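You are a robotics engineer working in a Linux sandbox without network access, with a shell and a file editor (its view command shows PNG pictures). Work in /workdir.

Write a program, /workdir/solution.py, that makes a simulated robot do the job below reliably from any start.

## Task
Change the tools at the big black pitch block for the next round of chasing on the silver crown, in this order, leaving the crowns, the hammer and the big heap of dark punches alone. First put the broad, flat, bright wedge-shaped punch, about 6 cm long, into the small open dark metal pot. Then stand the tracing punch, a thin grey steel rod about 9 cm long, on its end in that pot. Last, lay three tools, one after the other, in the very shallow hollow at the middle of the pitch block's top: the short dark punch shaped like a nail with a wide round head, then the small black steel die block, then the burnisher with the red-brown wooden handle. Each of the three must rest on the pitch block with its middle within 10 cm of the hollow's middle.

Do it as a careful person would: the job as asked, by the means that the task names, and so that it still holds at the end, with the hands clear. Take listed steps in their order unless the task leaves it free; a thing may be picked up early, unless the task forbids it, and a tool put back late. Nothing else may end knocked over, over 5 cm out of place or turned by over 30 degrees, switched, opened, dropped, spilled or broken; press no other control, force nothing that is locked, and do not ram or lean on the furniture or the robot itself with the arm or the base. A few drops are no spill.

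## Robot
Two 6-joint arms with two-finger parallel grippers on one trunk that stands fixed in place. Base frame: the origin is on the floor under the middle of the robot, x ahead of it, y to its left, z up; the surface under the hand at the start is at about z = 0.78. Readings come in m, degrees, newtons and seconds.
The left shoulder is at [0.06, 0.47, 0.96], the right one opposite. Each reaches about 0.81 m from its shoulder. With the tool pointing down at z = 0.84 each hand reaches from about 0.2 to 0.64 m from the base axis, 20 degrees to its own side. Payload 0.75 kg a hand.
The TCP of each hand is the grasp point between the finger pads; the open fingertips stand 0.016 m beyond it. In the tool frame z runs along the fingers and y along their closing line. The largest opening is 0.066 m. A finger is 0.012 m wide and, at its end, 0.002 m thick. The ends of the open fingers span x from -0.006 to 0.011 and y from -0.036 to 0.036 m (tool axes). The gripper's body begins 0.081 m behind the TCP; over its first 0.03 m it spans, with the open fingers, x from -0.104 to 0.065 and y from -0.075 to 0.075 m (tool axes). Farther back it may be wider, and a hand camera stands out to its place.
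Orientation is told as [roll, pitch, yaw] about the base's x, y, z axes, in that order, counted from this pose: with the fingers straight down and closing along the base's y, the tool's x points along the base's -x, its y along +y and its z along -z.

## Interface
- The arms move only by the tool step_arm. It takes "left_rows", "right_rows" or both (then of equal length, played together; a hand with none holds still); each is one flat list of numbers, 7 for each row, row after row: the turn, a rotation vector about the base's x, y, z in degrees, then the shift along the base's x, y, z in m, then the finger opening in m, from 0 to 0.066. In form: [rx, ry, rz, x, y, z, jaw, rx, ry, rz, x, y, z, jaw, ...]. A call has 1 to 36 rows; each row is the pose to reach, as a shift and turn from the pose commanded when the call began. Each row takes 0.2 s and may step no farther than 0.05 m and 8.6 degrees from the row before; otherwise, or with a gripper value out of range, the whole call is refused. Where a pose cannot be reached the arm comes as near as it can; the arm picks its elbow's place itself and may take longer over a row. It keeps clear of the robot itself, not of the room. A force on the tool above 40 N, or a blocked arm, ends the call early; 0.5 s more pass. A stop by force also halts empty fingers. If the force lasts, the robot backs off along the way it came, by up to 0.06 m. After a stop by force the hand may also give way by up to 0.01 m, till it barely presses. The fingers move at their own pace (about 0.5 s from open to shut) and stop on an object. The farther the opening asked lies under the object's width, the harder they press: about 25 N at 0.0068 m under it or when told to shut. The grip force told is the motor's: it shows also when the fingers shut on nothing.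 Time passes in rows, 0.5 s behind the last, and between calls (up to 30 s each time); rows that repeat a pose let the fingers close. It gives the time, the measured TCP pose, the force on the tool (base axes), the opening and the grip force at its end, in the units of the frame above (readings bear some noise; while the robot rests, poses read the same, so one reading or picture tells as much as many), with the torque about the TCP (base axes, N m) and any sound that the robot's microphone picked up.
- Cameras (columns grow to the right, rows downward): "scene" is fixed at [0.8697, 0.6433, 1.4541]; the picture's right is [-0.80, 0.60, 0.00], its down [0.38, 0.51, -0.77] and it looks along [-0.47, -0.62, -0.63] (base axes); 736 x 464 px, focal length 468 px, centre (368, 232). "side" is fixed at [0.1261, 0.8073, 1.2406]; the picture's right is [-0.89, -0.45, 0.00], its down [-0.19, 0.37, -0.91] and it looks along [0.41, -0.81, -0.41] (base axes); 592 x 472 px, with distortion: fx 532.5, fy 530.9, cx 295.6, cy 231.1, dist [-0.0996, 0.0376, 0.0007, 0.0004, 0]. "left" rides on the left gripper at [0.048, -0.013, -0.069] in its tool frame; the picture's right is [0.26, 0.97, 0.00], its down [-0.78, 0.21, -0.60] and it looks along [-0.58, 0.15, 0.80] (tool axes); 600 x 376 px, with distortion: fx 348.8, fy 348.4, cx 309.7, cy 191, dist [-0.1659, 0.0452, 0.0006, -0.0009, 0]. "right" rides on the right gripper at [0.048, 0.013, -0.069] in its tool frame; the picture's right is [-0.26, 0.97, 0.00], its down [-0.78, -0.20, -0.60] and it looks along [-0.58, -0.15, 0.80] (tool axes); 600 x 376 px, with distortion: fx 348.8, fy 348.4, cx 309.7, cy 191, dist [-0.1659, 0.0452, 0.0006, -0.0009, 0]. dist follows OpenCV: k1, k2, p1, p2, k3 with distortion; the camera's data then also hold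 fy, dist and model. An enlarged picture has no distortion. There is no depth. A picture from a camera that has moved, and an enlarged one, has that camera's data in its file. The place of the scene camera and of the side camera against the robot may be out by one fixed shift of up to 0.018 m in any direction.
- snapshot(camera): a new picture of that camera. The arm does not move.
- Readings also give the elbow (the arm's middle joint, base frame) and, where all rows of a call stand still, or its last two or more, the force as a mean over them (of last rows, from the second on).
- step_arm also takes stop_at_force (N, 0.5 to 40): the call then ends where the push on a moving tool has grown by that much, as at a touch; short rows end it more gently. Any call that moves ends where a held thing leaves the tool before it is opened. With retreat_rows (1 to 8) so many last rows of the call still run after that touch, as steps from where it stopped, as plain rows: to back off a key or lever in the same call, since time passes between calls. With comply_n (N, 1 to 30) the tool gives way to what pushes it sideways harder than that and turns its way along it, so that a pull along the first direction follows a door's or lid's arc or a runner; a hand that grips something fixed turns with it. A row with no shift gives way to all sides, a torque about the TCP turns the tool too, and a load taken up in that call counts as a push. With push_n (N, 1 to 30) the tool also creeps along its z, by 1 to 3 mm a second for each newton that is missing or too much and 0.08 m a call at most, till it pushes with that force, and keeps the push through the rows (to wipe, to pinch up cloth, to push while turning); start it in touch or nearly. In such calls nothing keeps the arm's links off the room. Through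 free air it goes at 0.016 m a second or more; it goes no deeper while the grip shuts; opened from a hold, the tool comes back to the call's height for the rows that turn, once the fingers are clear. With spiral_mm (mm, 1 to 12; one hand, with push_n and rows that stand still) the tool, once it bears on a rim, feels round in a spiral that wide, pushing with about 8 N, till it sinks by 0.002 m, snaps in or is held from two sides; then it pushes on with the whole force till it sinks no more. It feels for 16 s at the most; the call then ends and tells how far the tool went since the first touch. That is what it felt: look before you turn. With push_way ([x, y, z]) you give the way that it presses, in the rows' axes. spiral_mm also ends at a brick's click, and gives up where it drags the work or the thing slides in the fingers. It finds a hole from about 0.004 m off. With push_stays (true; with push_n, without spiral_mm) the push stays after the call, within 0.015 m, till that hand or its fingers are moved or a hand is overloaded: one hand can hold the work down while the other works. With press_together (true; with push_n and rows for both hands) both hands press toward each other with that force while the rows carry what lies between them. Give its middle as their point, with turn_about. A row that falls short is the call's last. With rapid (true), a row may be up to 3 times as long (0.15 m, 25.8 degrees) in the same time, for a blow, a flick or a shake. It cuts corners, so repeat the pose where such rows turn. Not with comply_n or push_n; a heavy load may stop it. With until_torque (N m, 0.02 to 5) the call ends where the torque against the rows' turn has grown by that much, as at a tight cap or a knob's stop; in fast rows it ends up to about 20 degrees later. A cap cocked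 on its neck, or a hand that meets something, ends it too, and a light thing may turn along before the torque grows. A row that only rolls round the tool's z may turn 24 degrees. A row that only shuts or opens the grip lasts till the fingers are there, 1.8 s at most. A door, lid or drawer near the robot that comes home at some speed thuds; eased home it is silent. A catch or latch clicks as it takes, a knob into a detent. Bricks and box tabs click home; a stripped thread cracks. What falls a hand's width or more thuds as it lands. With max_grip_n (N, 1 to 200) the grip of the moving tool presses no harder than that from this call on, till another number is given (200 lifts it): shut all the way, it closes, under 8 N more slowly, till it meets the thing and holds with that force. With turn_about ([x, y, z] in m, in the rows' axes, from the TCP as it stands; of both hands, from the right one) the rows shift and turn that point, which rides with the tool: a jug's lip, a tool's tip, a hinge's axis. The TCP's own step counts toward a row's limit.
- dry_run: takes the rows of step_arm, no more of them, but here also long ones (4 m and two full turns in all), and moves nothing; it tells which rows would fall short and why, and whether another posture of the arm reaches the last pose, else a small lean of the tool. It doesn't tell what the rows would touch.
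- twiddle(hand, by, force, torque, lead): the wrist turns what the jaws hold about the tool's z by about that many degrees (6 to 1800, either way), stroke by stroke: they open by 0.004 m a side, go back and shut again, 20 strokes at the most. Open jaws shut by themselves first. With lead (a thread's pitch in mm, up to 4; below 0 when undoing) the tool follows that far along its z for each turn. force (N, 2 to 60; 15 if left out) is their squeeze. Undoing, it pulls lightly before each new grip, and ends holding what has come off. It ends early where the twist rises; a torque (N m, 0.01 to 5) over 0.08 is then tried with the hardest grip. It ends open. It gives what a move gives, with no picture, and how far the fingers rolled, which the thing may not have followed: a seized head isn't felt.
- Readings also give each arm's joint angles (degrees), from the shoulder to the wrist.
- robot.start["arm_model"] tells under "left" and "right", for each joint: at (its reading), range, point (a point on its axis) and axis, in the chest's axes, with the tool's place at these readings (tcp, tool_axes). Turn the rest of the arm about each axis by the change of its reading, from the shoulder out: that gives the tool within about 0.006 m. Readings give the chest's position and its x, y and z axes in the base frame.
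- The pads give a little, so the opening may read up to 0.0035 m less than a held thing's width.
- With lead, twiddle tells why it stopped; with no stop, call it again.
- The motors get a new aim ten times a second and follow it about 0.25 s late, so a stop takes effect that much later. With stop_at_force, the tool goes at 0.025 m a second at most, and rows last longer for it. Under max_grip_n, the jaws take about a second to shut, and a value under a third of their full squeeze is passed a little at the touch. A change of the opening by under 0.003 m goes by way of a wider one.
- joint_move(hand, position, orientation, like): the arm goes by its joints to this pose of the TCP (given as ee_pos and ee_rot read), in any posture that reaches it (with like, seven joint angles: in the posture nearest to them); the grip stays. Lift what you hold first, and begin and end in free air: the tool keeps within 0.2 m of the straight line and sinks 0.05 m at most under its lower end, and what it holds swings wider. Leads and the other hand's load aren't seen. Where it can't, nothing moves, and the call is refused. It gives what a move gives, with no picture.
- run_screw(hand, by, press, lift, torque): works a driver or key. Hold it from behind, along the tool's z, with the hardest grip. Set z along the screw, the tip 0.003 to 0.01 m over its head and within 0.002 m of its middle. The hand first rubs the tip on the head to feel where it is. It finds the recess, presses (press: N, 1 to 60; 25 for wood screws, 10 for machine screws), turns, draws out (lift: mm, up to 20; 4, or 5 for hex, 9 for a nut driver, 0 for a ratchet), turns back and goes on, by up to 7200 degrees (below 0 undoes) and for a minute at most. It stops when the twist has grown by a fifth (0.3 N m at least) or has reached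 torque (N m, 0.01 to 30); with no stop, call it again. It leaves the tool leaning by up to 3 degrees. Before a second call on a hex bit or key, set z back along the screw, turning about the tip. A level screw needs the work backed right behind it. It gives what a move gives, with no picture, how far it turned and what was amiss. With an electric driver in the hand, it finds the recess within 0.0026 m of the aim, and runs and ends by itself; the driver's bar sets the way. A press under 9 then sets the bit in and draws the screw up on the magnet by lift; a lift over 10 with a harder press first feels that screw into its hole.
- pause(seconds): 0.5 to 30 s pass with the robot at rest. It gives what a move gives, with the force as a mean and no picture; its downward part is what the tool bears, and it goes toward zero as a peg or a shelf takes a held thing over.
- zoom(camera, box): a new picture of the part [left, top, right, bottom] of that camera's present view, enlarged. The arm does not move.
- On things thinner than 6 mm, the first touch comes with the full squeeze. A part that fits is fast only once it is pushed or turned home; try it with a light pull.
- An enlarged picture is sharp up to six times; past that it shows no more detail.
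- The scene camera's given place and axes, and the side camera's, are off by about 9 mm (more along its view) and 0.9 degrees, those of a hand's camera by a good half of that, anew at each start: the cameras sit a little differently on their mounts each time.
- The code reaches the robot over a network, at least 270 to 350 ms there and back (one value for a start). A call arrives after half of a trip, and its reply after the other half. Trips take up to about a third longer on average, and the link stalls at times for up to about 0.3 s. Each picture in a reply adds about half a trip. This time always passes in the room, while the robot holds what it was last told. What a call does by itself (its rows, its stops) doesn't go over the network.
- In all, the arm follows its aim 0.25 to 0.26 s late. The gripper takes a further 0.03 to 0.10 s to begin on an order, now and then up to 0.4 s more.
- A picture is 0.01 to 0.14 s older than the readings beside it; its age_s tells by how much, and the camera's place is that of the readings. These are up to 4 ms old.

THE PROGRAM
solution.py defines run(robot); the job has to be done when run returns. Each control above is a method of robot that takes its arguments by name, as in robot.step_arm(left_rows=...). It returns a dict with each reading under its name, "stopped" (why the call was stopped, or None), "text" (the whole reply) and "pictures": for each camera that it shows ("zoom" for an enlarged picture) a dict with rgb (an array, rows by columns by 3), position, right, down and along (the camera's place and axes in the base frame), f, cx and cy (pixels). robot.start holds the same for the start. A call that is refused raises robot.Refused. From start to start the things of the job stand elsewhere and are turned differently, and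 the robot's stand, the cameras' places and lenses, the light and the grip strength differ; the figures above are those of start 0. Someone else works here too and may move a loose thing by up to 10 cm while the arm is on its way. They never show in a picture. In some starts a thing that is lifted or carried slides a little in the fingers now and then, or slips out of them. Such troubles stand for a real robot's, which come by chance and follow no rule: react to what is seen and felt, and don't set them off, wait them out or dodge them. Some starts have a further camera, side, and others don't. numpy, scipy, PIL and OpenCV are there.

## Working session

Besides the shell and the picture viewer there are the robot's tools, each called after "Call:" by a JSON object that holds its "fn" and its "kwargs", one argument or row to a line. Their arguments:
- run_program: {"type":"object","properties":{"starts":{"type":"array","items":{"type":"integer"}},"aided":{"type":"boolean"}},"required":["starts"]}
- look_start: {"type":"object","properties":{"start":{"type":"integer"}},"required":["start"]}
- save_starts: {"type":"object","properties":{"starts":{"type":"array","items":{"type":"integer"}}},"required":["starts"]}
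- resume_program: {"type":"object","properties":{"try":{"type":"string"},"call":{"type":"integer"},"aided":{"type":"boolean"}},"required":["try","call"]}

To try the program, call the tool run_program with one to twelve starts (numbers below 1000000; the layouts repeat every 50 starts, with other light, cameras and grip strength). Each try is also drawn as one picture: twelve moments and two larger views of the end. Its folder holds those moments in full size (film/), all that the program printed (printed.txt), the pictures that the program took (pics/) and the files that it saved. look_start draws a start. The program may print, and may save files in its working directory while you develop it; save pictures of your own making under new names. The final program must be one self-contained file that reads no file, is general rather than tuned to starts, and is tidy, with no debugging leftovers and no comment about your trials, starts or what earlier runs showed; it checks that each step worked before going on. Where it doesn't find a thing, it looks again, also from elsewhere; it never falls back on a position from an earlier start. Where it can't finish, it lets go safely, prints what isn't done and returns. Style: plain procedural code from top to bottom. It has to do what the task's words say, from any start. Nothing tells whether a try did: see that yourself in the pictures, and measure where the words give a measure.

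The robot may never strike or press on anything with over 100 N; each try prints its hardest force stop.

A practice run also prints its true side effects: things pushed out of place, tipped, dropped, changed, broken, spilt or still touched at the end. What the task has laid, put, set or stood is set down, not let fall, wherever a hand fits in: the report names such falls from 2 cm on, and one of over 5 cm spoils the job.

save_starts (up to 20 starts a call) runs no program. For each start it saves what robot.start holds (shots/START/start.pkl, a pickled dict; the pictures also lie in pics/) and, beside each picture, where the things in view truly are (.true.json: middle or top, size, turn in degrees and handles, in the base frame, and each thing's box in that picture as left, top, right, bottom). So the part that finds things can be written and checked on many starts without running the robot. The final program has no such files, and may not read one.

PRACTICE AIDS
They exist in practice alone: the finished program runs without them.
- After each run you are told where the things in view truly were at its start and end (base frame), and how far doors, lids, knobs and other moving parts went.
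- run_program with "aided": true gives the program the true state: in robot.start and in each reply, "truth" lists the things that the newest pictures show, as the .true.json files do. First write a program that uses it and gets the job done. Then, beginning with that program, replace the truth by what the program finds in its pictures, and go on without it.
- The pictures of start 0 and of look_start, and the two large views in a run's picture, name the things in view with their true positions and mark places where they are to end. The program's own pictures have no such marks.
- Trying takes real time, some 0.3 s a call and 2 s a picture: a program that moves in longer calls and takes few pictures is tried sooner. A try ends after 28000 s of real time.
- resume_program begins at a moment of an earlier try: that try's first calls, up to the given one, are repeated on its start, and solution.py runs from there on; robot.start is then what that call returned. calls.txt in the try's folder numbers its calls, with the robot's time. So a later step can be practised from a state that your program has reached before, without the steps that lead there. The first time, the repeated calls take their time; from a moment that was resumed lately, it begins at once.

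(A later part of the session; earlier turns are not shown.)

Call:
{"fn": "run_program", "kwargs": {
  "starts": [402,403,406,409,414,416,417,418,423,427,431,436],
  "aided": false
}}

```text
start 402: the program ran to its end; ended at 415 s after 212 calls; force stops 0; side effects: none; picture: runs/056_start402/film.png
truly, at the start (base frame, m): broad punch middle [0.48, 0.03, 0.854], turned -90.0 degrees; punch pot middle [0.752, 0.311, 0.807], turned 152.0 degrees; tracing punch middle [0.44, -0.09, 0.854], turned -90.0 degrees; punch pot top [0.752, 0.311, 0.784], turned 152.0 degrees; doming punch middle [0.428, 0.357, 0.785], turned -106.0 degrees; pitch block hollow top [0.555, -0.028, 0.842], turned 90.0 degrees; steel die block middle [0.353, 0.272, 0.788], turned 26.0 degrees; burnisher middle [0.488, -0.557, 0.788], turned -123.0 degrees; pitch block middle [0.518, -0.027, 0.819], turned 90.0 degrees; silver offcut middle [0.544, 0.005, 0.843], turned 90.0 degrees
truly, at the end (base frame, m): broad punch middle [0.765, 0.308, 0.814], turned 177.0 degrees; punch pot middle [0.747, 0.309, 0.807], turned 150.0 degrees; tracing punch middle [0.723, 0.306, 0.824], turned 8.0 degrees; punch pot top [0.747, 0.309, 0.784], turned 150.0 degrees; doming punch middle [0.531, -0.029, 0.847], turned -32.0 degrees; pitch block hollow top [0.555, -0.028, 0.842], turned 90.0 degrees; steel die block middle [0.565, 0.041, 0.85], turned -46.0 degrees; burnisher middle [0.554, -0.073, 0.862], turned 30.0 degrees; scale tare button middle [0.594, 0.485, 0.799], slid to -0.0 (shut 0.0, open 0.002); scale middle [0.68, 0.54, 0.789], turned -90.0 degrees
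truly, parts that move: scale tare button slides from 0 (shut) to 2 (open) mm: -0 at the start, -0 to -0 on the way, -0 at the end; far left upper drawer slides from 0 (shut) to 340 (open) mm: 0 at the start, 0 to 0 on the way, 0 at the end; far left lower drawer slides from 0 (shut) to 340 (open) mm: 0 at the start, 0 to 0 on the way, 0 at the end
All tools are changed.

start 403: the program ran to its end; ended at 431 s after 223 calls; force stops 0; side effects: none; picture: runs/056_start403/film.png
truly, at the start (base frame, m): broad punch middle [0.48, 0.03, 0.854], turned -90.0 degrees; punch pot middle [0.684, 0.313, 0.807], turned -24.0 degrees; tracing punch middle [0.44, -0.09, 0.854], turned -90.0 degrees; punch pot top [0.684, 0.313, 0.784], turned -24.0 degrees; doming punch middle [0.54, 0.295, 0.785], turned 1.0 degrees; pitch block hollow top [0.555, -0.028, 0.842], turned 90.0 degrees; steel die block middle [0.393, 0.368, 0.788], turned 154.0 degrees; burnisher middle [0.668, -0.369, 0.788], turned -19.0 degrees; pitch block middle [0.518, -0.027, 0.819], turned 90.0 degrees; silver offcut middle [0.544, 0.005, 0.843], turned 90.0 degrees; middle left upper drawer middle [0.477, -0.225, 0.637], slid to 0.0 (shut 0.0, open 0.34)
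truly, at the end (base frame, m): broad punch middle [0.69, 0.306, 0.812], turned 133.0 degrees; punch pot middle [0.681, 0.316, 0.807], turned -23.0 degrees; tracing punch middle [0.665, 0.334, 0.824], turned -51.0 degrees; punch pot top [0.681, 0.316, 0.784], turned -23.0 degrees; doming punch middle [0.536, -0.042, 0.847], turned -38.0 degrees; pitch block hollow top [0.555, -0.028, 0.842], turned 90.0 degrees; steel die block middle [0.568, 0.039, 0.85], turned -134.0 degrees; burnisher middle [0.562, -0.085, 0.862], turned 45.0 degrees; scale tare button middle [0.594, 0.485, 0.799], slid to -0.0 (shut 0.0, open 0.002); scale middle [0.68, 0.54, 0.789], turned -90.0 degrees
truly, parts that move: middle left upper drawer slides from 0 (shut) to 340 (open) mm: 0 at the start, 0 to 0 on the way, 0 at the end; scale tare button slides from 0 (shut) to 2 (open) mm: -0 at the start, -0 to -0 on the way, -0 at the end; far left upper drawer slides from 0 (shut) to 340 (open) mm: 0 at the start, 0 to 0 on the way, 0 at the end
All tools are changed.

start 406: the program ran to its end; ended at 434 s after 220 calls; force stops 0; side effects: none; picture: runs/056_start406/film.png
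truly, at the start (base frame, m): broad punch middle [0.48, 0.03, 0.854], turned -90.0 degrees; punch pot middle [0.665, 0.351, 0.807], turned -88.0 degrees; tracing punch middle [0.44, -0.09, 0.854], turned -90.0 degrees; punch pot top [0.665, 0.351, 0.784], turned -88.0 degrees; doming punch middle [0.477, 0.324, 0.785], turned 153.0 degrees; pitch block hollow top [0.555, -0.028, 0.842], turned 90.0 degrees; steel die block middle [0.35, 0.272, 0.788], turned -120.0 degrees; burnisher middle [0.695, -0.467, 0.788], turned -68.0 degrees; pitch block middle [0.518, -0.027, 0.819], turned 90.0 degrees; silver offcut middle [0.544, 0.005, 0.843], turned 90.0 degrees; scale tare button middle [0.594, 0.485, 0.799], slid to -0.0 (shut 0.0, open 0.002)
truly, at the end (base frame, m): broad punch middle [0.674, 0.343, 0.813], turned 140.0 degrees; punch pot middle [0.661, 0.354, 0.807], turned -87.0 degrees; tracing punch middle [0.641, 0.37, 0.824], turned -41.0 degrees; punch pot top [0.661, 0.354, 0.784], turned -87.0 degrees; doming punch middle [0.524, -0.031, 0.848], turned 126.0 degrees; pitch block hollow top [0.555, -0.028, 0.842], turned 90.0 degrees; steel die block middle [0.566, 0.04, 0.85], turned 135.0 degrees; burnisher middle [0.555, -0.071, 0.861], turned 46.0 degrees; scale middle [0.68, 0.54, 0.789], turned -90.0 degrees
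truly, parts that move: scale tare button slides from 0 (shut) to 2 (open) mm: -0 at the start, -0 to -0 on the way, -0 at the end; middle left upper drawer slides from 0 (shut) to 340 (open) mm: 0 at the start, 0 to 0 on the way, 0 at the end; far left upper drawer slides from 0 (shut) to 340 (open) mm: 0 at the start, 0 to 0 on the way, 0 at the end
All tools are changed.

start 409: the program ran to its end; ended at 426 s after 215 calls; force stops 0; side effects: none; picture: runs/056_start409/film.png
truly, at the start (base frame, m): broad punch middle [0.53, 0.03, 0.854], turned -90.0 degrees; punch pot middle [0.737, 0.381, 0.807], turned 176.0 degrees; tracing punch middle [0.49, -0.09, 0.854], turned -90.0 degrees; punch pot top [0.737, 0.381, 0.784], turned 176.0 degrees; doming punch middle [0.567, 0.324, 0.785], turned 107.0 degrees; pitch block hollow top [0.605, -0.028, 0.842], turned 90.0 degrees; steel die block middle [0.434, 0.338, 0.788], turned -99.0 degrees; burnisher middle [0.538, -0.394, 0.788], turned -171.0 degrees; pitch block middle [0.568, -0.027, 0.819], turned 90.0 degrees; silver offcut middle [0.594, 0.005, 0.843], turned 90.0 degrees; middle left upper drawer middle [0.527, -0.225, 0.637], slid to 0.0 (shut 0.0, open 0.34)
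truly, at the end (base frame, m): broad punch middle [0.752, 0.385, 0.814], turned -162.0 degrees; punch pot middle [0.734, 0.379, 0.807], turned 176.0 degrees; tracing punch middle [0.711, 0.371, 0.824], turned 18.0 degrees; punch pot top [0.734, 0.379, 0.784], turned 176.0 degrees; doming punch middle [0.572, -0.033, 0.848], turned 116.0 degrees; pitch block hollow top [0.605, -0.028, 0.842], turned 90.0 degrees; steel die block middle [0.575, 0.039, 0.852], turned -65.0 degrees; burnisher middle [0.575, -0.091, 0.871], turned 16.0 degrees; scale tare button middle [0.644, 0.485, 0.799], slid to -0.0 (shut 0.0, open 0.002)
truly, parts that move: middle left upper drawer slides from 0 (shut) to 340 (open) mm: 0 at the start, 0 to 0 on the way, 0 at the end; scale tare button slides from 0 (shut) to 2 (open) mm: -0 at the start, -0 to -0 on the way, -0 at the end; far left upper drawer slides from 0 (shut) to 340 (open) mm: 0 at the start, 0 to 0 on the way, 0 at the end
All tools are changed.

start 414: the program ran to its end; ended at 414 s after 223 calls; force stops 0; side effects: none; picture: runs/056_start414/film.png
truly, at the start (base frame, m): broad punch middle [0.48, 0.08, 0.854], turned -90.0 degrees; punch pot middle [0.643, 0.359, 0.807], turned -130.0 degrees; tracing punch middle [0.44, -0.04, 0.854], turned -90.0 degrees; punch pot top [0.643, 0.359, 0.784], turned -130.0 degrees; doming punch middle [0.523, 0.342, 0.785], turned -125.0 degrees; pitch block hollow top [0.555, 0.022, 0.842], turned 90.0 degrees; steel die block middle [0.419, 0.389, 0.788], turned 77.0 degrees; burnisher middle [0.559, -0.472, 0.788], turned -38.0 degrees; pitch block middle [0.518, 0.023, 0.819], turned 90.0 degrees
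truly, at the end (base frame, m): broad punch middle [0.647, 0.347, 0.812], turned 113.0 degrees; punch pot middle [0.642, 0.36, 0.807], turned -130.0 degrees; tracing punch middle [0.633, 0.383, 0.824], turned -70.0 degrees; punch pot top [0.642, 0.36, 0.784], turned -130.0 degrees; doming punch middle [0.529, 0.018, 0.847], turned 132.0 degrees; pitch block hollow top [0.555, 0.022, 0.842], turned 90.0 degrees; steel die block middle [0.567, 0.09, 0.85], turned 134.0 degrees; burnisher middle [0.552, -0.029, 0.862], turned 45.0 degrees; scale tare button middle [0.594, 0.535, 0.799], slid to -0.0 (shut 0.0, open 0.002); scale middle [0.68, 0.59, 0.789], turned -90.0 degrees
truly, parts that move: scale tare button slides from 0 (shut) to 2 (open) mm: -0 at the start, -0 to -0 on the way, -0 at the end; far left upper drawer slides from 0 (shut) to 340 (open) mm: 0 at the start, 0 to 0 on the way, 0 at the end; middle left upper drawer slides from 0 (shut) to 340 (open) mm: 0 at the start, 0 to 0 on the way, 0 at the end
All tools are changed.

start 416: the program ran to its end; ended at 440 s after 219 calls; force stops 0; side effects: none; picture: runs/056_start416/film.png
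truly, at the start (base frame, m): broad punch middle [0.48, 0.03, 0.854], turned -90.0 degrees; punch pot middle [0.63, 0.388, 0.807], turned 39.0 degrees; tracing punch middle [0.44, -0.09, 0.854], turned -90.0 degrees; punch pot top [0.63, 0.388, 0.784], turned 39.0 degrees; doming punch middle [0.533, 0.298, 0.785], turned 5.0 degrees; pitch block hollow top [0.555, -0.028, 0.842], turned 90.0 degrees; steel die block middle [0.407, 0.373, 0.788], turned 59.0 degrees; burnisher middle [0.559, -0.412, 0.788], turned 95.0 degrees; pitch block middle [0.518, -0.027, 0.819], turned 90.0 degrees; silver offcut middle [0.544, 0.005, 0.843], turned 90.0 degrees
truly, at the end (base frame, m): broad punch middle [0.636, 0.38, 0.812], turned 125.0 degrees; punch pot middle [0.627, 0.392, 0.807], turned 39.0 degrees; tracing punch middle [0.616, 0.413, 0.824], turned -60.0 degrees; punch pot top [0.627, 0.392, 0.784], turned 39.0 degrees; doming punch middle [0.533, -0.017, 0.847], turned -29.0 degrees; pitch block hollow top [0.555, -0.028, 0.842], turned 90.0 degrees; steel die block middle [0.566, 0.041, 0.85], turned -46.0 degrees; burnisher middle [0.551, -0.073, 0.862], turned 45.0 degrees; scale tare button middle [0.594, 0.485, 0.799], slid to -0.0 (shut 0.0, open 0.002); scale middle [0.68, 0.54, 0.789], turned -90.0 degrees
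truly, parts that move: scale tare button slides from 0 (shut) to 2 (open) mm: -0 at the start, -0 to -0 on the way, -0 at the end; far left upper drawer slides from 0 (shut) to 340 (open) mm: 0 at the start, 0 to 0 on the way, 0 at the end; middle left upper drawer slides from 0 (shut) to 340 (open) mm: 0 at the start, 0 to 0 on the way, 0 at the end
All tools are changed.

start 417: the program ran to its end; ended at 426 s after 223 calls; force stops 0; side effects: none; picture: runs/056_start417/film.png
truly, at the start (base frame, m): broad punch middle [0.48, 0.03, 0.854], turned -90.0 degrees; punch pot middle [0.507, 0.374, 0.807], turned -8.0 degrees; tracing punch middle [0.44, -0.09, 0.854], turned -90.0 degrees; punch pot top [0.507, 0.374, 0.784], turned -8.0 degrees; doming punch middle [0.427, 0.301, 0.785], turned -92.0 degrees; pitch block hollow top [0.555, -0.028, 0.842], turned 90.0 degrees; steel die block middle [0.359, 0.306, 0.788], turned 150.0 degrees; burnisher middle [0.645, -0.38, 0.788], turned -65.0 degrees
truly, at the end (base frame, m): broad punch middle [0.516, 0.377, 0.812], turned -145.0 degrees; punch pot middle [0.505, 0.372, 0.807], turned -8.0 degrees; tracing punch middle [0.49, 0.354, 0.823], turned 71.0 degrees; punch pot top [0.505, 0.372, 0.784], turned -8.0 degrees; doming punch middle [0.55, 0.037, 0.847], turned 146.0 degrees; pitch block hollow top [0.555, -0.028, 0.842], turned 90.0 degrees; steel die block middle [0.561, -0.021, 0.85], turned 45.0 degrees; burnisher middle [0.551, -0.072, 0.862], turned 1.0 degrees; scale tare button middle [0.594, 0.485, 0.799], slid to -0.0 (shut 0.0, open 0.002); scale middle [0.68, 0.54, 0.789], turned -90.0 degrees
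truly, parts that move: scale tare button slides from 0 (shut) to 2 (open) mm: -0 at the start, -0 to -0 on the way, -0 at the end; far left upper drawer slides from 0 (shut) to 340 (open) mm: 0 at the start, 0 to 0 on the way, 0 at the end
All tools are changed.

start 418: the program ran to its end; ended at 502 s after 280 calls; force stops 0; side effects: none; picture: runs/056_start418/film.png
truly, at the start (base frame, m): broad punch middle [0.53, 0.08, 0.854], turned -90.0 degrees; punch pot middle [0.782, 0.407, 0.807], turned -51.0 degrees; tracing punch middle [0.49, -0.04, 0.854], turned -90.0 degrees; punch pot top [0.782, 0.407, 0.784], turned -51.0 degrees; doming punch middle [0.554, 0.349, 0.785], turned 108.0 degrees; pitch block hollow top [0.605, 0.022, 0.842], turned 90.0 degrees; steel die block middle [0.445, 0.318, 0.788], turned 59.0 degrees; burnisher middle [0.541, -0.322, 0.788], turned 150.0 degrees; pitch block middle [0.568, 0.023, 0.819], turned 90.0 degrees; silver offcut middle [0.594, 0.055, 0.843], turned 90.0 degrees; middle left upper drawer middle [0.527, -0.175, 0.637], slid to 0.0 (shut 0.0, open 0.34)
truly, at the end (base frame, m): broad punch middle [0.788, 0.409, 0.812], turned -168.0 degrees; punch pot middle [0.774, 0.406, 0.807], turned -51.0 degrees; tracing punch middle [0.75, 0.404, 0.824], turned 10.0 degrees; punch pot top [0.774, 0.406, 0.784], turned -51.0 degrees; doming punch middle [0.583, 0.018, 0.847], turned 135.0 degrees; pitch block hollow top [0.605, 0.022, 0.842], turned 90.0 degrees; steel die block middle [0.617, 0.094, 0.85], turned 136.0 degrees; burnisher middle [0.563, -0.038, 0.869], turned 31.0 degrees; scale tare button middle [0.644, 0.535, 0.799], slid to -0.0 (shut 0.0, open 0.002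)
truly, parts that move: middle left upper drawer slides from 0 (shut) to 340 (open) mm: 0 at the start, 0 to 0 on the way, 0 at the end; scale tare button slides from 0 (shut) to 2 (open) mm: -0 at the start, -0 to -0 on the way, -0 at the end; far left upper drawer slides from 0 (shut) to 340 (open) mm: 0 at the start, 0 to 0 on the way, 0 at the end
All tools are changed.

start 423: the program ran to its end; ended at 443 s after 226 calls; force stops 0; side effects: none; picture: runs/056_start423/film.png
truly, at the start (base frame, m): broad punch middle [0.48, 0.03, 0.854], turned -90.0 degrees; punch pot middle [0.53, 0.397, 0.807], turned 69.0 degrees; tracing punch middle [0.44, -0.09, 0.854], turned -90.0 degrees; punch pot top [0.53, 0.397, 0.784], turned 69.0 degrees; doming punch middle [0.439, 0.33, 0.785], turned -140.0 degrees; pitch block hollow top [0.555, -0.028, 0.842], turned 90.0 degrees; steel die block middle [0.392, 0.321, 0.788], turned 102.0 degrees; burnisher middle [0.553, -0.402, 0.788], turned 116.0 degrees; pitch block middle [0.518, -0.027, 0.819], turned 90.0 degrees; silver offcut middle [0.544, 0.005, 0.843], turned 90.0 degrees; middle left upper drawer middle [0.477, -0.225, 0.637], slid to 0.0 (shut 0.0, open 0.34)
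truly, at the end (base frame, m): broad punch middle [0.529, 0.384, 0.812], turned 83.0 degrees; punch pot middle [0.531, 0.398, 0.807], turned 68.0 degrees; tracing punch middle [0.535, 0.422, 0.823], turned -100.0 degrees; punch pot top [0.531, 0.398, 0.784], turned 68.0 degrees; doming punch middle [0.542, -0.038, 0.847], turned 134.0 degrees; pitch block hollow top [0.555, -0.028, 0.842], turned 90.0 degrees; steel die block middle [0.562, 0.043, 0.85], turned 149.0 degrees; burnisher middle [0.543, -0.094, 0.863], turned 15.0 degrees; scale middle [0.68, 0.54, 0.789], turned -90.0 degrees
truly, parts that move: middle left upper drawer slides from 0 (shut) to 340 (open) mm: 0 at the start, 0 to 0 on the way, 0 at the end; scale tare button slides from 0 (shut) to 2 (open) mm: -0 at the start, -0 to -0 on the way, -0 at the end
All tools are changed.

start 427: the program ran to its end; ended at 407 s after 212 calls; force stops 0; side effects: none; picture: runs/056_start427/film.png
truly, at the start (base frame, m): broad punch middle [0.48, 0.13, 0.854], turned -90.0 degrees; punch pot middle [0.733, 0.42, 0.807], turned 155.0 degrees; tracing punch middle [0.44, 0.01, 0.854], turned -90.0 degrees; punch pot top [0.733, 0.42, 0.784], turned 155.0 degrees; doming punch middle [0.481, 0.453, 0.785], turned 151.0 degrees; pitch block hollow top [0.555, 0.072, 0.842], turned 90.0 degrees; steel die block middle [0.371, 0.464, 0.788], turned -104.0 degrees; burnisher middle [0.737, -0.347, 0.788], turned -27.0 degrees; pitch block middle [0.518, 0.073, 0.819], turned 90.0 degrees
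truly, at the end (base frame, m): broad punch middle [0.743, 0.413, 0.813], turned 148.0 degrees; punch pot middle [0.729, 0.422, 0.807], turned 157.0 degrees; tracing punch middle [0.706, 0.433, 0.824], turned -32.0 degrees; punch pot top [0.729, 0.422, 0.784], turned 157.0 degrees; doming punch middle [0.544, 0.056, 0.847], turned -14.0 degrees; pitch block hollow top [0.555, 0.072, 0.842], turned 90.0 degrees; steel die block middle [0.577, 0.139, 0.851], turned 31.0 degrees; burnisher middle [0.55, 0.016, 0.862], turned 15.0 degrees; scale tare button middle [0.594, 0.585, 0.799], slid to -0.0 (shut 0.0, open 0.002); silver offcut middle [0.544, 0.105, 0.843], turned 90.0 degrees
truly, parts that move: scale tare button slides from 0 (shut) to 2 (open) mm: -0 at the start, -0 to -0 on the way, -0 at the end; far left upper drawer slides from 0 (shut) to 340 (open) mm: 0 at the start, 0 to 0 on the way, 0 at the end
All tools are changed.

start 431: the program ran to its end; ended at 420 s after 224 calls; force stops 0; side effects: none; picture: runs/056_start431/film.png
truly, at the start (base frame, m): broad punch middle [0.48, 0.13, 0.854], turned -90.0 degrees; punch pot middle [0.577, 0.431, 0.807], turned 37.0 degrees; tracing punch middle [0.44, 0.01, 0.854], turned -90.0 degrees; punch pot top [0.577, 0.431, 0.784], turned 37.0 degrees; doming punch middle [0.499, 0.45, 0.785], turned 141.0 degrees; pitch block hollow top [0.555, 0.072, 0.842], turned 90.0 degrees; steel die block middle [0.348, 0.464, 0.788], turned 14.0 degrees; burnisher middle [0.643, -0.299, 0.788], turned -85.0 degrees; pitch block middle [0.518, 0.073, 0.819], turned 90.0 degrees; silver offcut middle [0.544, 0.105, 0.843], turned 90.0 degrees; scale tare button middle [0.594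, 0.585, 0.799], slid to -0.0 (shut 0.0, open 0.002); middle left upper drawer middle [0.477, -0.125, 0.637], slid to 0.0 (shut 0.0, open 0.34)
truly, at the end (base frame, m): broad punch middle [0.583, 0.424, 0.812], turned 126.0 degrees; punch pot middle [0.574, 0.436, 0.807], turned 37.0 degrees; tracing punch middle [0.558, 0.454, 0.824], turned -49.0 degrees; punch pot top [0.574, 0.436, 0.784], turned 37.0 degrees; doming punch middle [0.559, 0.06, 0.848], turned 150.0 degrees; pitch block hollow top [0.555, 0.072, 0.842], turned 90.0 degrees; steel die block middle [0.566, 0.142, 0.85], turned 120.0 degrees; burnisher middle [0.561, 0.016, 0.861], turned -149.0 degrees; silver offcut middle [0.544, 0.105, 0.843], turned 90.0 degrees
truly, parts that move: scale tare button slides from 0 (shut) to 2 (open) mm: -0 at the start, -0 to -0 on the way, -0 at the end; middle left upper drawer slides from 0 (shut) to 340 (open) mm: 0 at the start, 0 to 0 on the way, 0 at the end
All tools are changed.

start 436: the program ran to its end; ended at 425 s after 222 calls; force stops 0; side effects: none; picture: runs/056_start436/film.png
truly, at the start (base frame, m): broad punch middle [0.48, 0.03, 0.854], turned -90.0 degrees; punch pot middle [0.602, 0.317, 0.807], turned -45.0 degrees; tracing punch middle [0.44, -0.09, 0.854], turned -90.0 degrees; punch pot top [0.602, 0.317, 0.784], turned -45.0 degrees; doming punch middle [0.501, 0.285, 0.785], turned 69.0 degrees; pitch block hollow top [0.555, -0.028, 0.842], turned 90.0 degrees; steel die block middle [0.346, 0.291, 0.788], turned -90.0 degrees; burnisher middle [0.603, -0.363, 0.788], turned -177.0 degrees; pitch block middle [0.518, -0.027, 0.819], turned 90.0 degrees; silver offcut middle [0.544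, 0.005, 0.843], turned 90.0 degrees; middle left upper drawer middle [0.477, -0.225, 0.637], slid to 0.0 (shut 0.0, open 0.34)
truly, at the end (base frame, m): broad punch middle [0.609, 0.31, 0.812], turned 135.0 degrees; punch pot middle [0.6, 0.32, 0.807], turned -44.0 degrees; tracing punch middle [0.584, 0.338, 0.824], turned -47.0 degrees; punch pot top [0.6, 0.32, 0.784], turned -44.0 degrees; doming punch middle [0.536, 0.035, 0.847], turned -18.0 degrees; pitch block hollow top [0.555, -0.028, 0.842], turned 90.0 degrees; steel die block middle [0.583, 0.029, 0.852], turned -30.0 degrees; burnisher middle [0.534, -0.087, 0.86], turned -134.0 degrees; scale tare button middle [0.594, 0.485, 0.799], slid to -0.0 (shut 0.0, open 0.002); scale middle [0.68, 0.54, 0.789], turned -90.0 degrees
truly, parts that move: middle left upper drawer slides from 0 (shut) to 340 (open) mm: 0 at the start, 0 to 0 on the way, 0 at the end; scale tare button slides from 0 (shut) to 2 (open) mm: -0 at the start, -0 to -0 on the way, -0 at the end
All tools are changed.
```

```bash
cd /workdir && cmp solution.py final_v3.py && echo same && wc -l solution.py && ls runs | tail -15 && ls runs/056_start418 && cat runs/056_start418/printed.txt && ls runs/056_start418/pics | wc -l
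```

```text
same
1213 solution.py
055_start447
055_start448
055_start449
056_start402
056_start403
056_start406
056_start409
056_start414
056_start416
056_start417
056_start418
056_start423
056_start427
056_start431
056_start436
calls.txt
film
film.png
pics
printed.txt
solution.py
All tools are changed.
90
```

```bash
cd /workdir && cut -c1-150 runs/056_start418/calls.txt | head -300
```

```text
1 0.9 s joint_move
2 2.0 s joint_move
3 4.2 s step_arm
4 7.2 s step_arm
5 7.6 s snapshot
6 9.6 s step_arm
7 9.9 s snapshot
8 13.6 s step_arm
9 13.9 s snapshot
10 17.8 s step_arm
11 18.1 s snapshot
12 26.6 s step_arm
13 28.4 s step_arm
14 28.8 s snapshot
15 31.8 s step_arm
16 32.1 s snapshot
17 35.0 s step_arm
18 35.4 s snapshot
19 38.8 s step_arm
20 39.2 s snapshot
21 43.8 s step_arm
22 44.1 s snapshot
23 47.6 s step_arm
24 49.6 s step_arm
25 49.9 s snapshot
26 52.2 s step_arm
27 52.6 s snapshot
28 56.2 s step_arm
29 56.5 s snapshot
30 60.4 s step_arm
31 60.7 s snapshot
32 68.9 s step_arm
33 70.8 s step_arm
34 71.1 s snapshot
35 74.2 s step_arm
36 74.5 s snapshot
37 77.7 s step_arm
38 78.0 s snapshot
39 81.4 s step_arm
40 81.8 s snapshot
41 86.4 s step_arm
42 86.7 s snapshot
43 121.3 s step_arm
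44 121.7 s snapshot
45 127.4 s step_arm
46 127.8 s snapshot
47 130.1 s step_arm
48 132.0 s step_arm
49 133.6 s step_arm
50 134.7 s step_arm
51 135.8 s step_arm
52 136.8 s step_arm
53 137.9 s step_arm
54 138.9 s step_arm
55 139.9 s step_arm
56 141.0 s step_arm
57 142.0 s step_arm
58 143.1 s step_arm
59 144.1 s step_arm
60 145.9 s step_arm
61 148.2 s step_arm
62 149.4 s step_arm
63 151.1 s step_arm
64 152.7 s step_arm
65 153.8 s step_arm
66 154.8 s step_arm
67 155.9 s step_arm
68 157.0 s step_arm
69 158.0 s step_arm
70 159.0 s step_arm
71 160.1 s step_arm
72 161.1 s step_arm
73 162.2 s step_arm
74 163.2 s step_arm
75 164.2 s step_arm
76 165.3 s step_arm
77 166.3 s step_arm
78 167.4 s step_arm
79 169.0 s step_arm
80 171.5 s step_arm
81 175.0 s step_arm
82 175.5 s snapshot
83 179.6 s step_arm
84 179.9 s snapshot
85 182.4 s step_arm
86 184.3 s step_arm
87 185.9 s step_arm
88 186.9 s step_arm
89 188.0 s step_arm
90 189.1 s step_arm
91 190.1 s step_arm
92 191.1 s step_arm
93 192.2 s step_arm
94 193.2 s step_arm
95 194.2 s step_arm
96 195.3 s step_arm
97 196.4 s step_arm
98 198.2 s step_arm
99 200.4 s step_arm
100 205.1 s step_arm
101 205.5 s snapshot
102 209.3 s step_arm
103 211.1 s step_arm
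104 212.4 s step_arm
105 213.4 s step_arm
106 214.5 s step_arm
107 215.5 s step_arm
108 216.6 s step_arm
109 217.6 s step_arm
110 218.7 s step_arm
111 219.7 s step_arm
112 220.8 s step_arm
113 221.9 s step_arm
114 223.0 s step_arm
115 224.1 s step_arm
116 224.4 s snapshot
117 225.8 s step_arm
118 227.7 s step_arm
119 230.1 s step_arm
120 232.3 s step_arm
121 232.6 s snapshot
122 237.3 s step_arm
123 237.7 s snapshot
124 243.8 s step_arm
125 244.1 s snapshot
126 246.6 s step_arm
127 248.1 s step_arm
128 249.3 s step_arm
129 250.3 s step_arm
130 251.4 s step_arm
131 252.4 s step_arm
132 253.5 s step_arm
133 254.5 s step_arm
134 255.5 s step_arm
135 256.6 s step_arm
136 257.6 s step_arm
137 258.7 s step_arm
138 259.7 s step_arm
139 261.5 s step_arm
140 263.8 s step_arm
141 268.8 s step_arm
142 269.1 s snapshot
143 272.3 s step_arm
144 274.3 s step_arm
145 275.6 s step_arm
146 276.6 s step_arm
147 277.7 s step_arm
148 278.8 s step_arm
149 279.8 s step_arm
150 280.9 s step_arm
151 281.9 s step_arm
152 282.9 s step_arm
153 284.0 s step_arm
154 285.0 s step_arm
155 286.1 s step_arm
156 286.4 s snapshot
157 290.0 s step_arm
158 291.9 s step_arm
159 293.9 s step_arm
160 295.6 s step_arm
161 295.9 s snapshot
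162 299.1 s step_arm
163 299.4 s snapshot
164 305.2 s step_arm
165 305.6 s snapshot
166 307.7 s step_arm
167 309.2 s step_arm
168 310.4 s step_arm
169 311.5 s step_arm
170 312.5 s step_arm
171 313.5 s step_arm
172 314.6 s step_arm
173 315.6 s step_arm
174 316.6 s step_arm
175 317.7 s step_arm
176 318.7 s step_arm
177 320.6 s step_arm
178 322.6 s step_arm
179 327.1 s step_arm
180 329.1 s step_arm
181 330.7 s step_arm
182 331.8 s step_arm
183 332.9 s step_arm
184 334.0 s step_arm
185 335.0 s step_arm
186 336.1 s step_arm
187 337.1 s step_arm
188 338.1 s step_arm
189 339.1 s step_arm
190 340.2 s step_arm
191 341.2 s step_arm
192 342.3 s step_arm
193 343.4 s step_arm
194 344.4 s step_arm
195 345.4 s step_arm
196 346.5 s step_arm
197 347.5 s step_arm
198 348.6 s step_arm
199 350.4 s step_arm
200 353.1 s step_arm
201 357.5 s step_arm
202 357.9 s snapshot
203 362.3 s step_arm
204 362.6 s snapshot
205 370.3 s step_arm
206 370.6 s snapshot
207 372.8 s step_arm
208 374.4 s step_arm
209 375.7 s step_arm
210 376.7 s step_arm
211 377.8 s step_arm
212 378.8 s step_arm
213 379.9 s step_arm
214 381.0 s step_arm
215 382.0 s step_arm
216 383.0 s step_arm
217 384.1 s step_arm
218 385.9 s step_arm
219 388.0 s step_arm
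220 392.1 s step_arm
221 394.1 s step_arm
222 396.0 s step_arm
223 397.0 s step_arm
224 398.1 s step_arm
225 399.1 s step_arm
226 400.4 s step_arm
227 401.4 s step_arm
228 402.4 s step_arm
229 403.5 s step_arm
230 404.6 s step_arm
231 405.6 s step_arm
232 406.6 s step_arm
233 407.7 s step_arm
234 408.7 s step_arm
235 409.8 s step_arm
236 411.7 s step_arm
237 414.1 s step_arm
238 419.4 s step_arm
239 419.7 s snapshot
240 427.8 s step_arm
241 430.8 s step_arm
242 431.1 s snapshot
243 435.8 s step_arm
244 436.2 s snapshot
245 439.2 s step_arm
246 440.6 s step_arm
247 441.9 s step_arm
248 442.9 s step_arm
249 444.0 s step_arm
250 445.0 s step_arm
251 446.1 s step_arm
252 447.1 s step_arm
253 448.2 s step_arm
254 449.2 s step_arm
255 450.2 s step_arm
256 452.1 s step_arm
257 454.1 s step_arm
258 462.2 s step_arm
259 463.8 s step_arm
260 465.4 s step_arm
261 467.1 s step_arm
262 468.1 s step_arm
263 469.1 s step_arm
264 470.2 s step_arm
265 471.2 s step_arm
266 472.2 s step_arm
267 473.3 s step_arm
268 474.4 s step_arm
269 475.4 s step_arm
270 476.4 s step_arm
271 478.3 s step_arm
272 480.7 s step_arm
273 482.4 s step_arm
274 482.7 s snapshot
275 490.7 s step_arm
276 494.3 s step_arm
277 494.6 s snapshot
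278 497.1 s step_arm
279 497.4 s snapshot
280 501.8 s step_arm
```

View /workdir/runs/056_start418/film.png

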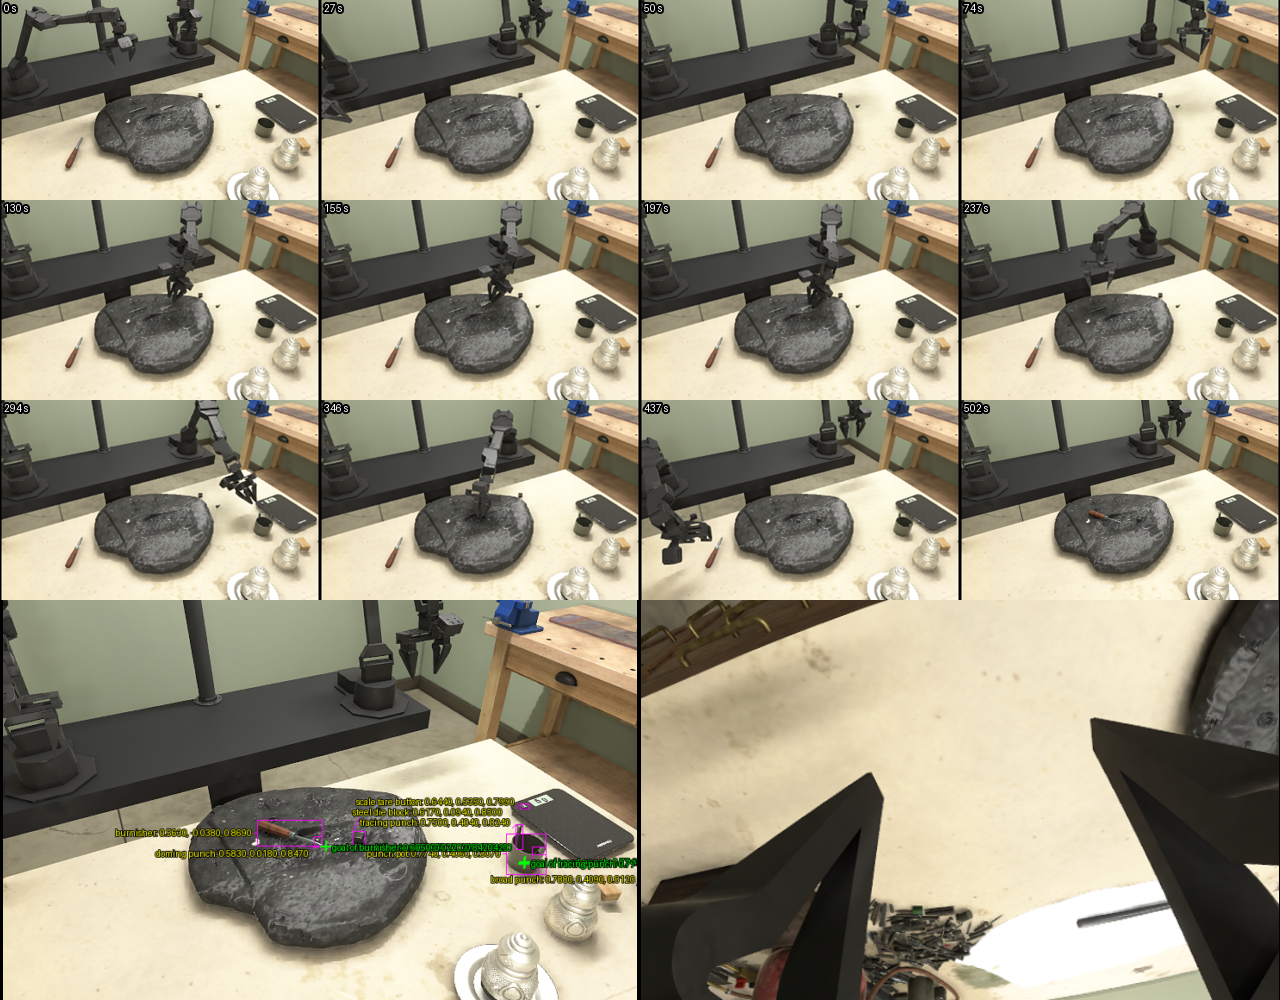

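```bash
cd /workdir && ls runs/056_start418/pics | tr '\n' ' '; echo; ls runs/056_start418/film; for d in runs/055_start* runs/056_start*; do echo "$d $(wc -l < $d/calls.txt) $(tail -1 $d/calls.txt) | $(cat $d/printed.txt | tr '\n' ' ')"; done; cat v3_results.txt
```

```text
000_left.json 000_left.png 000_right.json 000_right.png 000_scene.json 000_scene.png 000_side.json 000_side.png 006_right.json 006_right.png 008_right.json 008_right.png 011_right.json 011_right.png 013_right.json 013_right.png 017_right.json 017_right.png 019_right.json 019_right.png 022_right.json 022_right.png 025_right.json 025_right.png 027_right.json 027_right.png 032_left.json 032_left.png 034_left.json 034_left.png 037_left.json 037_left.png 039_left.json 039_left.png 043_left.json 043_left.png 046_left.json 046_left.png 048_left.json 048_left.png 051_left.json 051_left.png 053_left.json 053_left.png 057_left.json 057_left.png 059_left.json 059_left.png 101_left.json 101_left.png 103_left.json 103_left.png 122_left.json 122_left.png 139_left.json 139_left.png 144_left.json 144_left.png 147_left.json 147_left.png 149_left.json 149_left.png 168_left.json 168_left.png 183_left.json 183_left.png 189_left.json 189_left.png 191_left.json 191_left.png 193_left.json 193_left.png 233_left.json 233_left.png 235_left.json 235_left.png 238_left.json 238_left.png 273_left.json 273_left.png 276_right.json 276_right.png 278_right.json 278_right.png 310_right.json 310_right.png 314_left.json 314_left.png 316_left.json 316_left.png 
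00_0s.png
01_27s.png
02_50s.png
03_74s.png
04_130s.png
05_155s.png
06_197s.png
07_237s.png
08_294s.png
09_346s.png
10_437s.png
11_502s.png
runs/055_start440 222 222 453.5 s step_arm | All tools are changed. 
runs/055_start441 219 219 423.1 s step_arm | All tools are changed. 
runs/055_start442 216 216 413.5 s step_arm | All tools are changed. 
runs/055_start443 212 212 416.9 s step_arm | All tools are changed. 
runs/055_start444 233 233 430.8 s step_arm | All tools are changed. 
runs/055_start445 218 218 432.1 s step_arm | All tools are changed. 
runs/055_start446 223 223 441.8 s step_arm | All tools are changed. 
runs/055_start447 213 213 422.9 s step_arm | All tools are changed. 
runs/055_start448 230 230 437.3 s step_arm | All tools are changed. 
runs/055_start449 223 223 450.4 s step_arm | All tools are changed. 
runs/056_start402 212 212 415.0 s step_arm | All tools are changed. 
runs/056_start403 223 223 430.7 s step_arm | All tools are changed. 
runs/056_start406 220 220 434.0 s step_arm | All tools are changed. 
runs/056_start409 215 215 425.9 s step_arm | All tools are changed. 
runs/056_start414 223 223 413.5 s step_arm | All tools are changed. 
runs/056_start416 219 219 439.8 s step_arm | All tools are changed. 
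runs/056_start417 223 223 425.8 s step_arm | All tools are changed. 
runs/056_start418 280 280 501.8 s step_arm | All tools are changed. 
runs/056_start423 226 226 442.4 s step_arm | All tools are changed. 
runs/056_start427 212 212 406.9 s step_arm | All tools are changed. 
runs/056_start431 224 224 420.2 s step_arm | All tools are changed. 
runs/056_start436 222 222 424.4 s step_arm | All tools are changed. 
440 pot moved 6 | broad r14 z812 rod r24 z824 | nail 23 die 69 burnisher 53
441 pot moved 1 | broad r17 z813 rod r23 z823 | nail 17 die 68 burnisher 64
442 pot moved 3 | broad r16 z813 rod r24 z824 | nail 15 die 71 burnisher 66
443 pot moved 5 | broad r13 z812 rod r25 z824 | nail 12 die 70 burnisher 64
444 pot moved 3 | broad r14 z812 rod r24 z824 | nail 30 die 63 burnisher 65
445 pot moved 6 | broad r13 z812 rod r24 z824 | nail 26 die 67 burnisher 54
446 pot moved 1 | broad r16 z813 rod r24 z824 | nail 10 die 71 burnisher 59
447 pot moved 3 | broad r13 z812 rod r24 z824 | nail 28 die 68 burnisher 53
448 pot moved 4 | broad r14 z812 rod r23 z824 | nail 10 die 67 burnisher 61
449 pot moved 4 | broad r16 z813 rod r25 z824 | nail 25 die 69 burnisher 46
```

```bash
cd /workdir && python3 -c "
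from PIL import Image, ImageDraw
names=['057_left','059_left','101_left','103_left','122_left','139_left']
W,H=600,376
im=Image.new('RGB',(W*2,H*3))
for i,n in enumerate(names):
    p=Image.open(f'runs/056_start418/pics/{n}.png').convert('RGB').resize((W,H))
    ImageDraw.Draw(p).text((5,5),n,fill=(255,255,0))
    im.paste(p,((i%2)*W,(i//2)*H))
im.save('m418.png')
"; grep -n "^def " solution.py
```

```text
23:def turn(names, *degrees):
36:def turned(axes, vectors):
40:def back(axes):
44:def length(vectors):
48:def combinations(*choices):
52:def tool_axes(heading, tilt, roll=0.0):
57:def forward(arm, q):
65:def inverse(arm, pos, axes):
80:def joint_margin(q):
84:def make_arm(robot, name):
99:def read_arm(arm, reply):
107:def correct_arm(arm):
112:def command(arm, control, **arguments):
122:def command_present_pose(arm):
130:def send(arm, aims, jaw):
146:def friction_lead(arm, q, way):
152:def follow(arm, path, jaw=None, step=0.035):
169:def go_straight(arm, pos, axes, jaw=None, step=0.02):
176:def set_jaw(arm, jaw):
180:def feel_down(arm, pos, axes, above, beyond):
218:def loft(sections, corners, droop=0.0):
225:def pot_rings():
231:def block_rings():
252:def placed(rings, pose):
257:def inside_block(block, points):
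264:def in_hollow(block, points):
268:def ground(block, points):
277:def take_view(arm):
281:def make_view(arm, pic):
291:def camera_pose(arm, told, errors):
296:def correct_view(view):
304:def finger_rings(jaw, side):
309:def project(view, points):
317:def onto(view, points, z):
322:def sample(view, image, points, beyond=0.0):
326:def level_grid(centre, half, z, cell):
331:def disc(radius):
336:def fill(rings, size):
345:def lightness(view):
351:def cue(view, name, on_block):
360:def bare(block, view, on_block):
368:def likeness(shape, image):
376:def fit_silhouette(view, image, shape_at, start, steps, cost=lambda values: 0.0):
400:def likely_poses(view, image, rings, grid, count):
426:def fit_lying(view, image, rings, starts):
437:def fit_rim(view, middle):
455:def detect(block, view, name, on_block, centre, half):
476:def find_fingertips(arm, views):
495:def find_block(views, block=None):
521:def find_specks(block, views):
536:def fingertip_corners(jaw):
540:def carried(pos, axes, points):
545:def held_points(held):
549:def hand_points(arm):
554:def surface_points(name):
562:def headroom(job, points):
572:def obstacles(job, near, but):
584:def hand_gap(pos, axes, jaw, points):
594:def shortfall(value, wanted, least):
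599:def reach_cost(arm, *poses):
606:def hand_cost(job, pos, axes, jaw, points):
611:def cheapest(costs, count):
616:def travel(job, arm, pos, axes, jaw=None):
633:def park(job, arm):
640:def free_way(job, arm):
644:def facing(arm, target, distance, axes, loaded):
650:def viewpoint(job, arm, target, distance, roll=None):
664:def look_at(job, arm, target, distance, roll=None):
684:def rest_height(job, name, point):
688:def off_sight(view, seen, point):
693:def note(job, name, match, gate):
704:def calibrate(job):
735:def settle_pose(thing, place):
746:def spot_of(job, name, match):
751:def seek(job, view, name, centre, half):
761:def is_fair(name, match, wide):
768:def is_sure(job, name, match):
773:def is_another(job, name, match):
786:def survey(job):
809:def first_sightings(job, name, on_block, views):
825:def see(job, view, name):
836:def arm_for(job, place):
840:def search(job, name, last_place, all_over):
863:def head_shows(job, view, head):
875:def misses_pot(job, view):
897:def grip_pose(thing, along, axes):
906:def hover_pose(pos, axes):
910:def hold_of(thing, along, pos, axes):
919:def plan_pick(job, name, plan_put):
942:def pot_view_pose(job, arm, axes):
946:def plan_standing(job, arm, held):
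964:def plan_laying(job, arm, held):
991:def forget(job, name, place):
997:def still_holds(job, arm):
1006:def is_found(job, name):
1011:def pick_up(job, name, plan_put):
1033:def look_for_neighbours(job, name):
1040:def lies_still(job, view, name):
1053:def grasp(job, name, plan, wary):
1077:def carry(job, arm, pos, axes, straight=False):
1088:def let_go(arm, name):
1095:def set_down(job, arm, pos, axes, anyway=False):
1110:def bring_to_pot(job, arm):
1126:def put_in_pot(job, arm):
1147:def stands_in_pot(job, arm, name, head):
1159:def rests_in_hollow(job, name):
1167:def lay_in_hollow(job, arm):
1181:def do_step(job, name):
1202:def run(robot):
```

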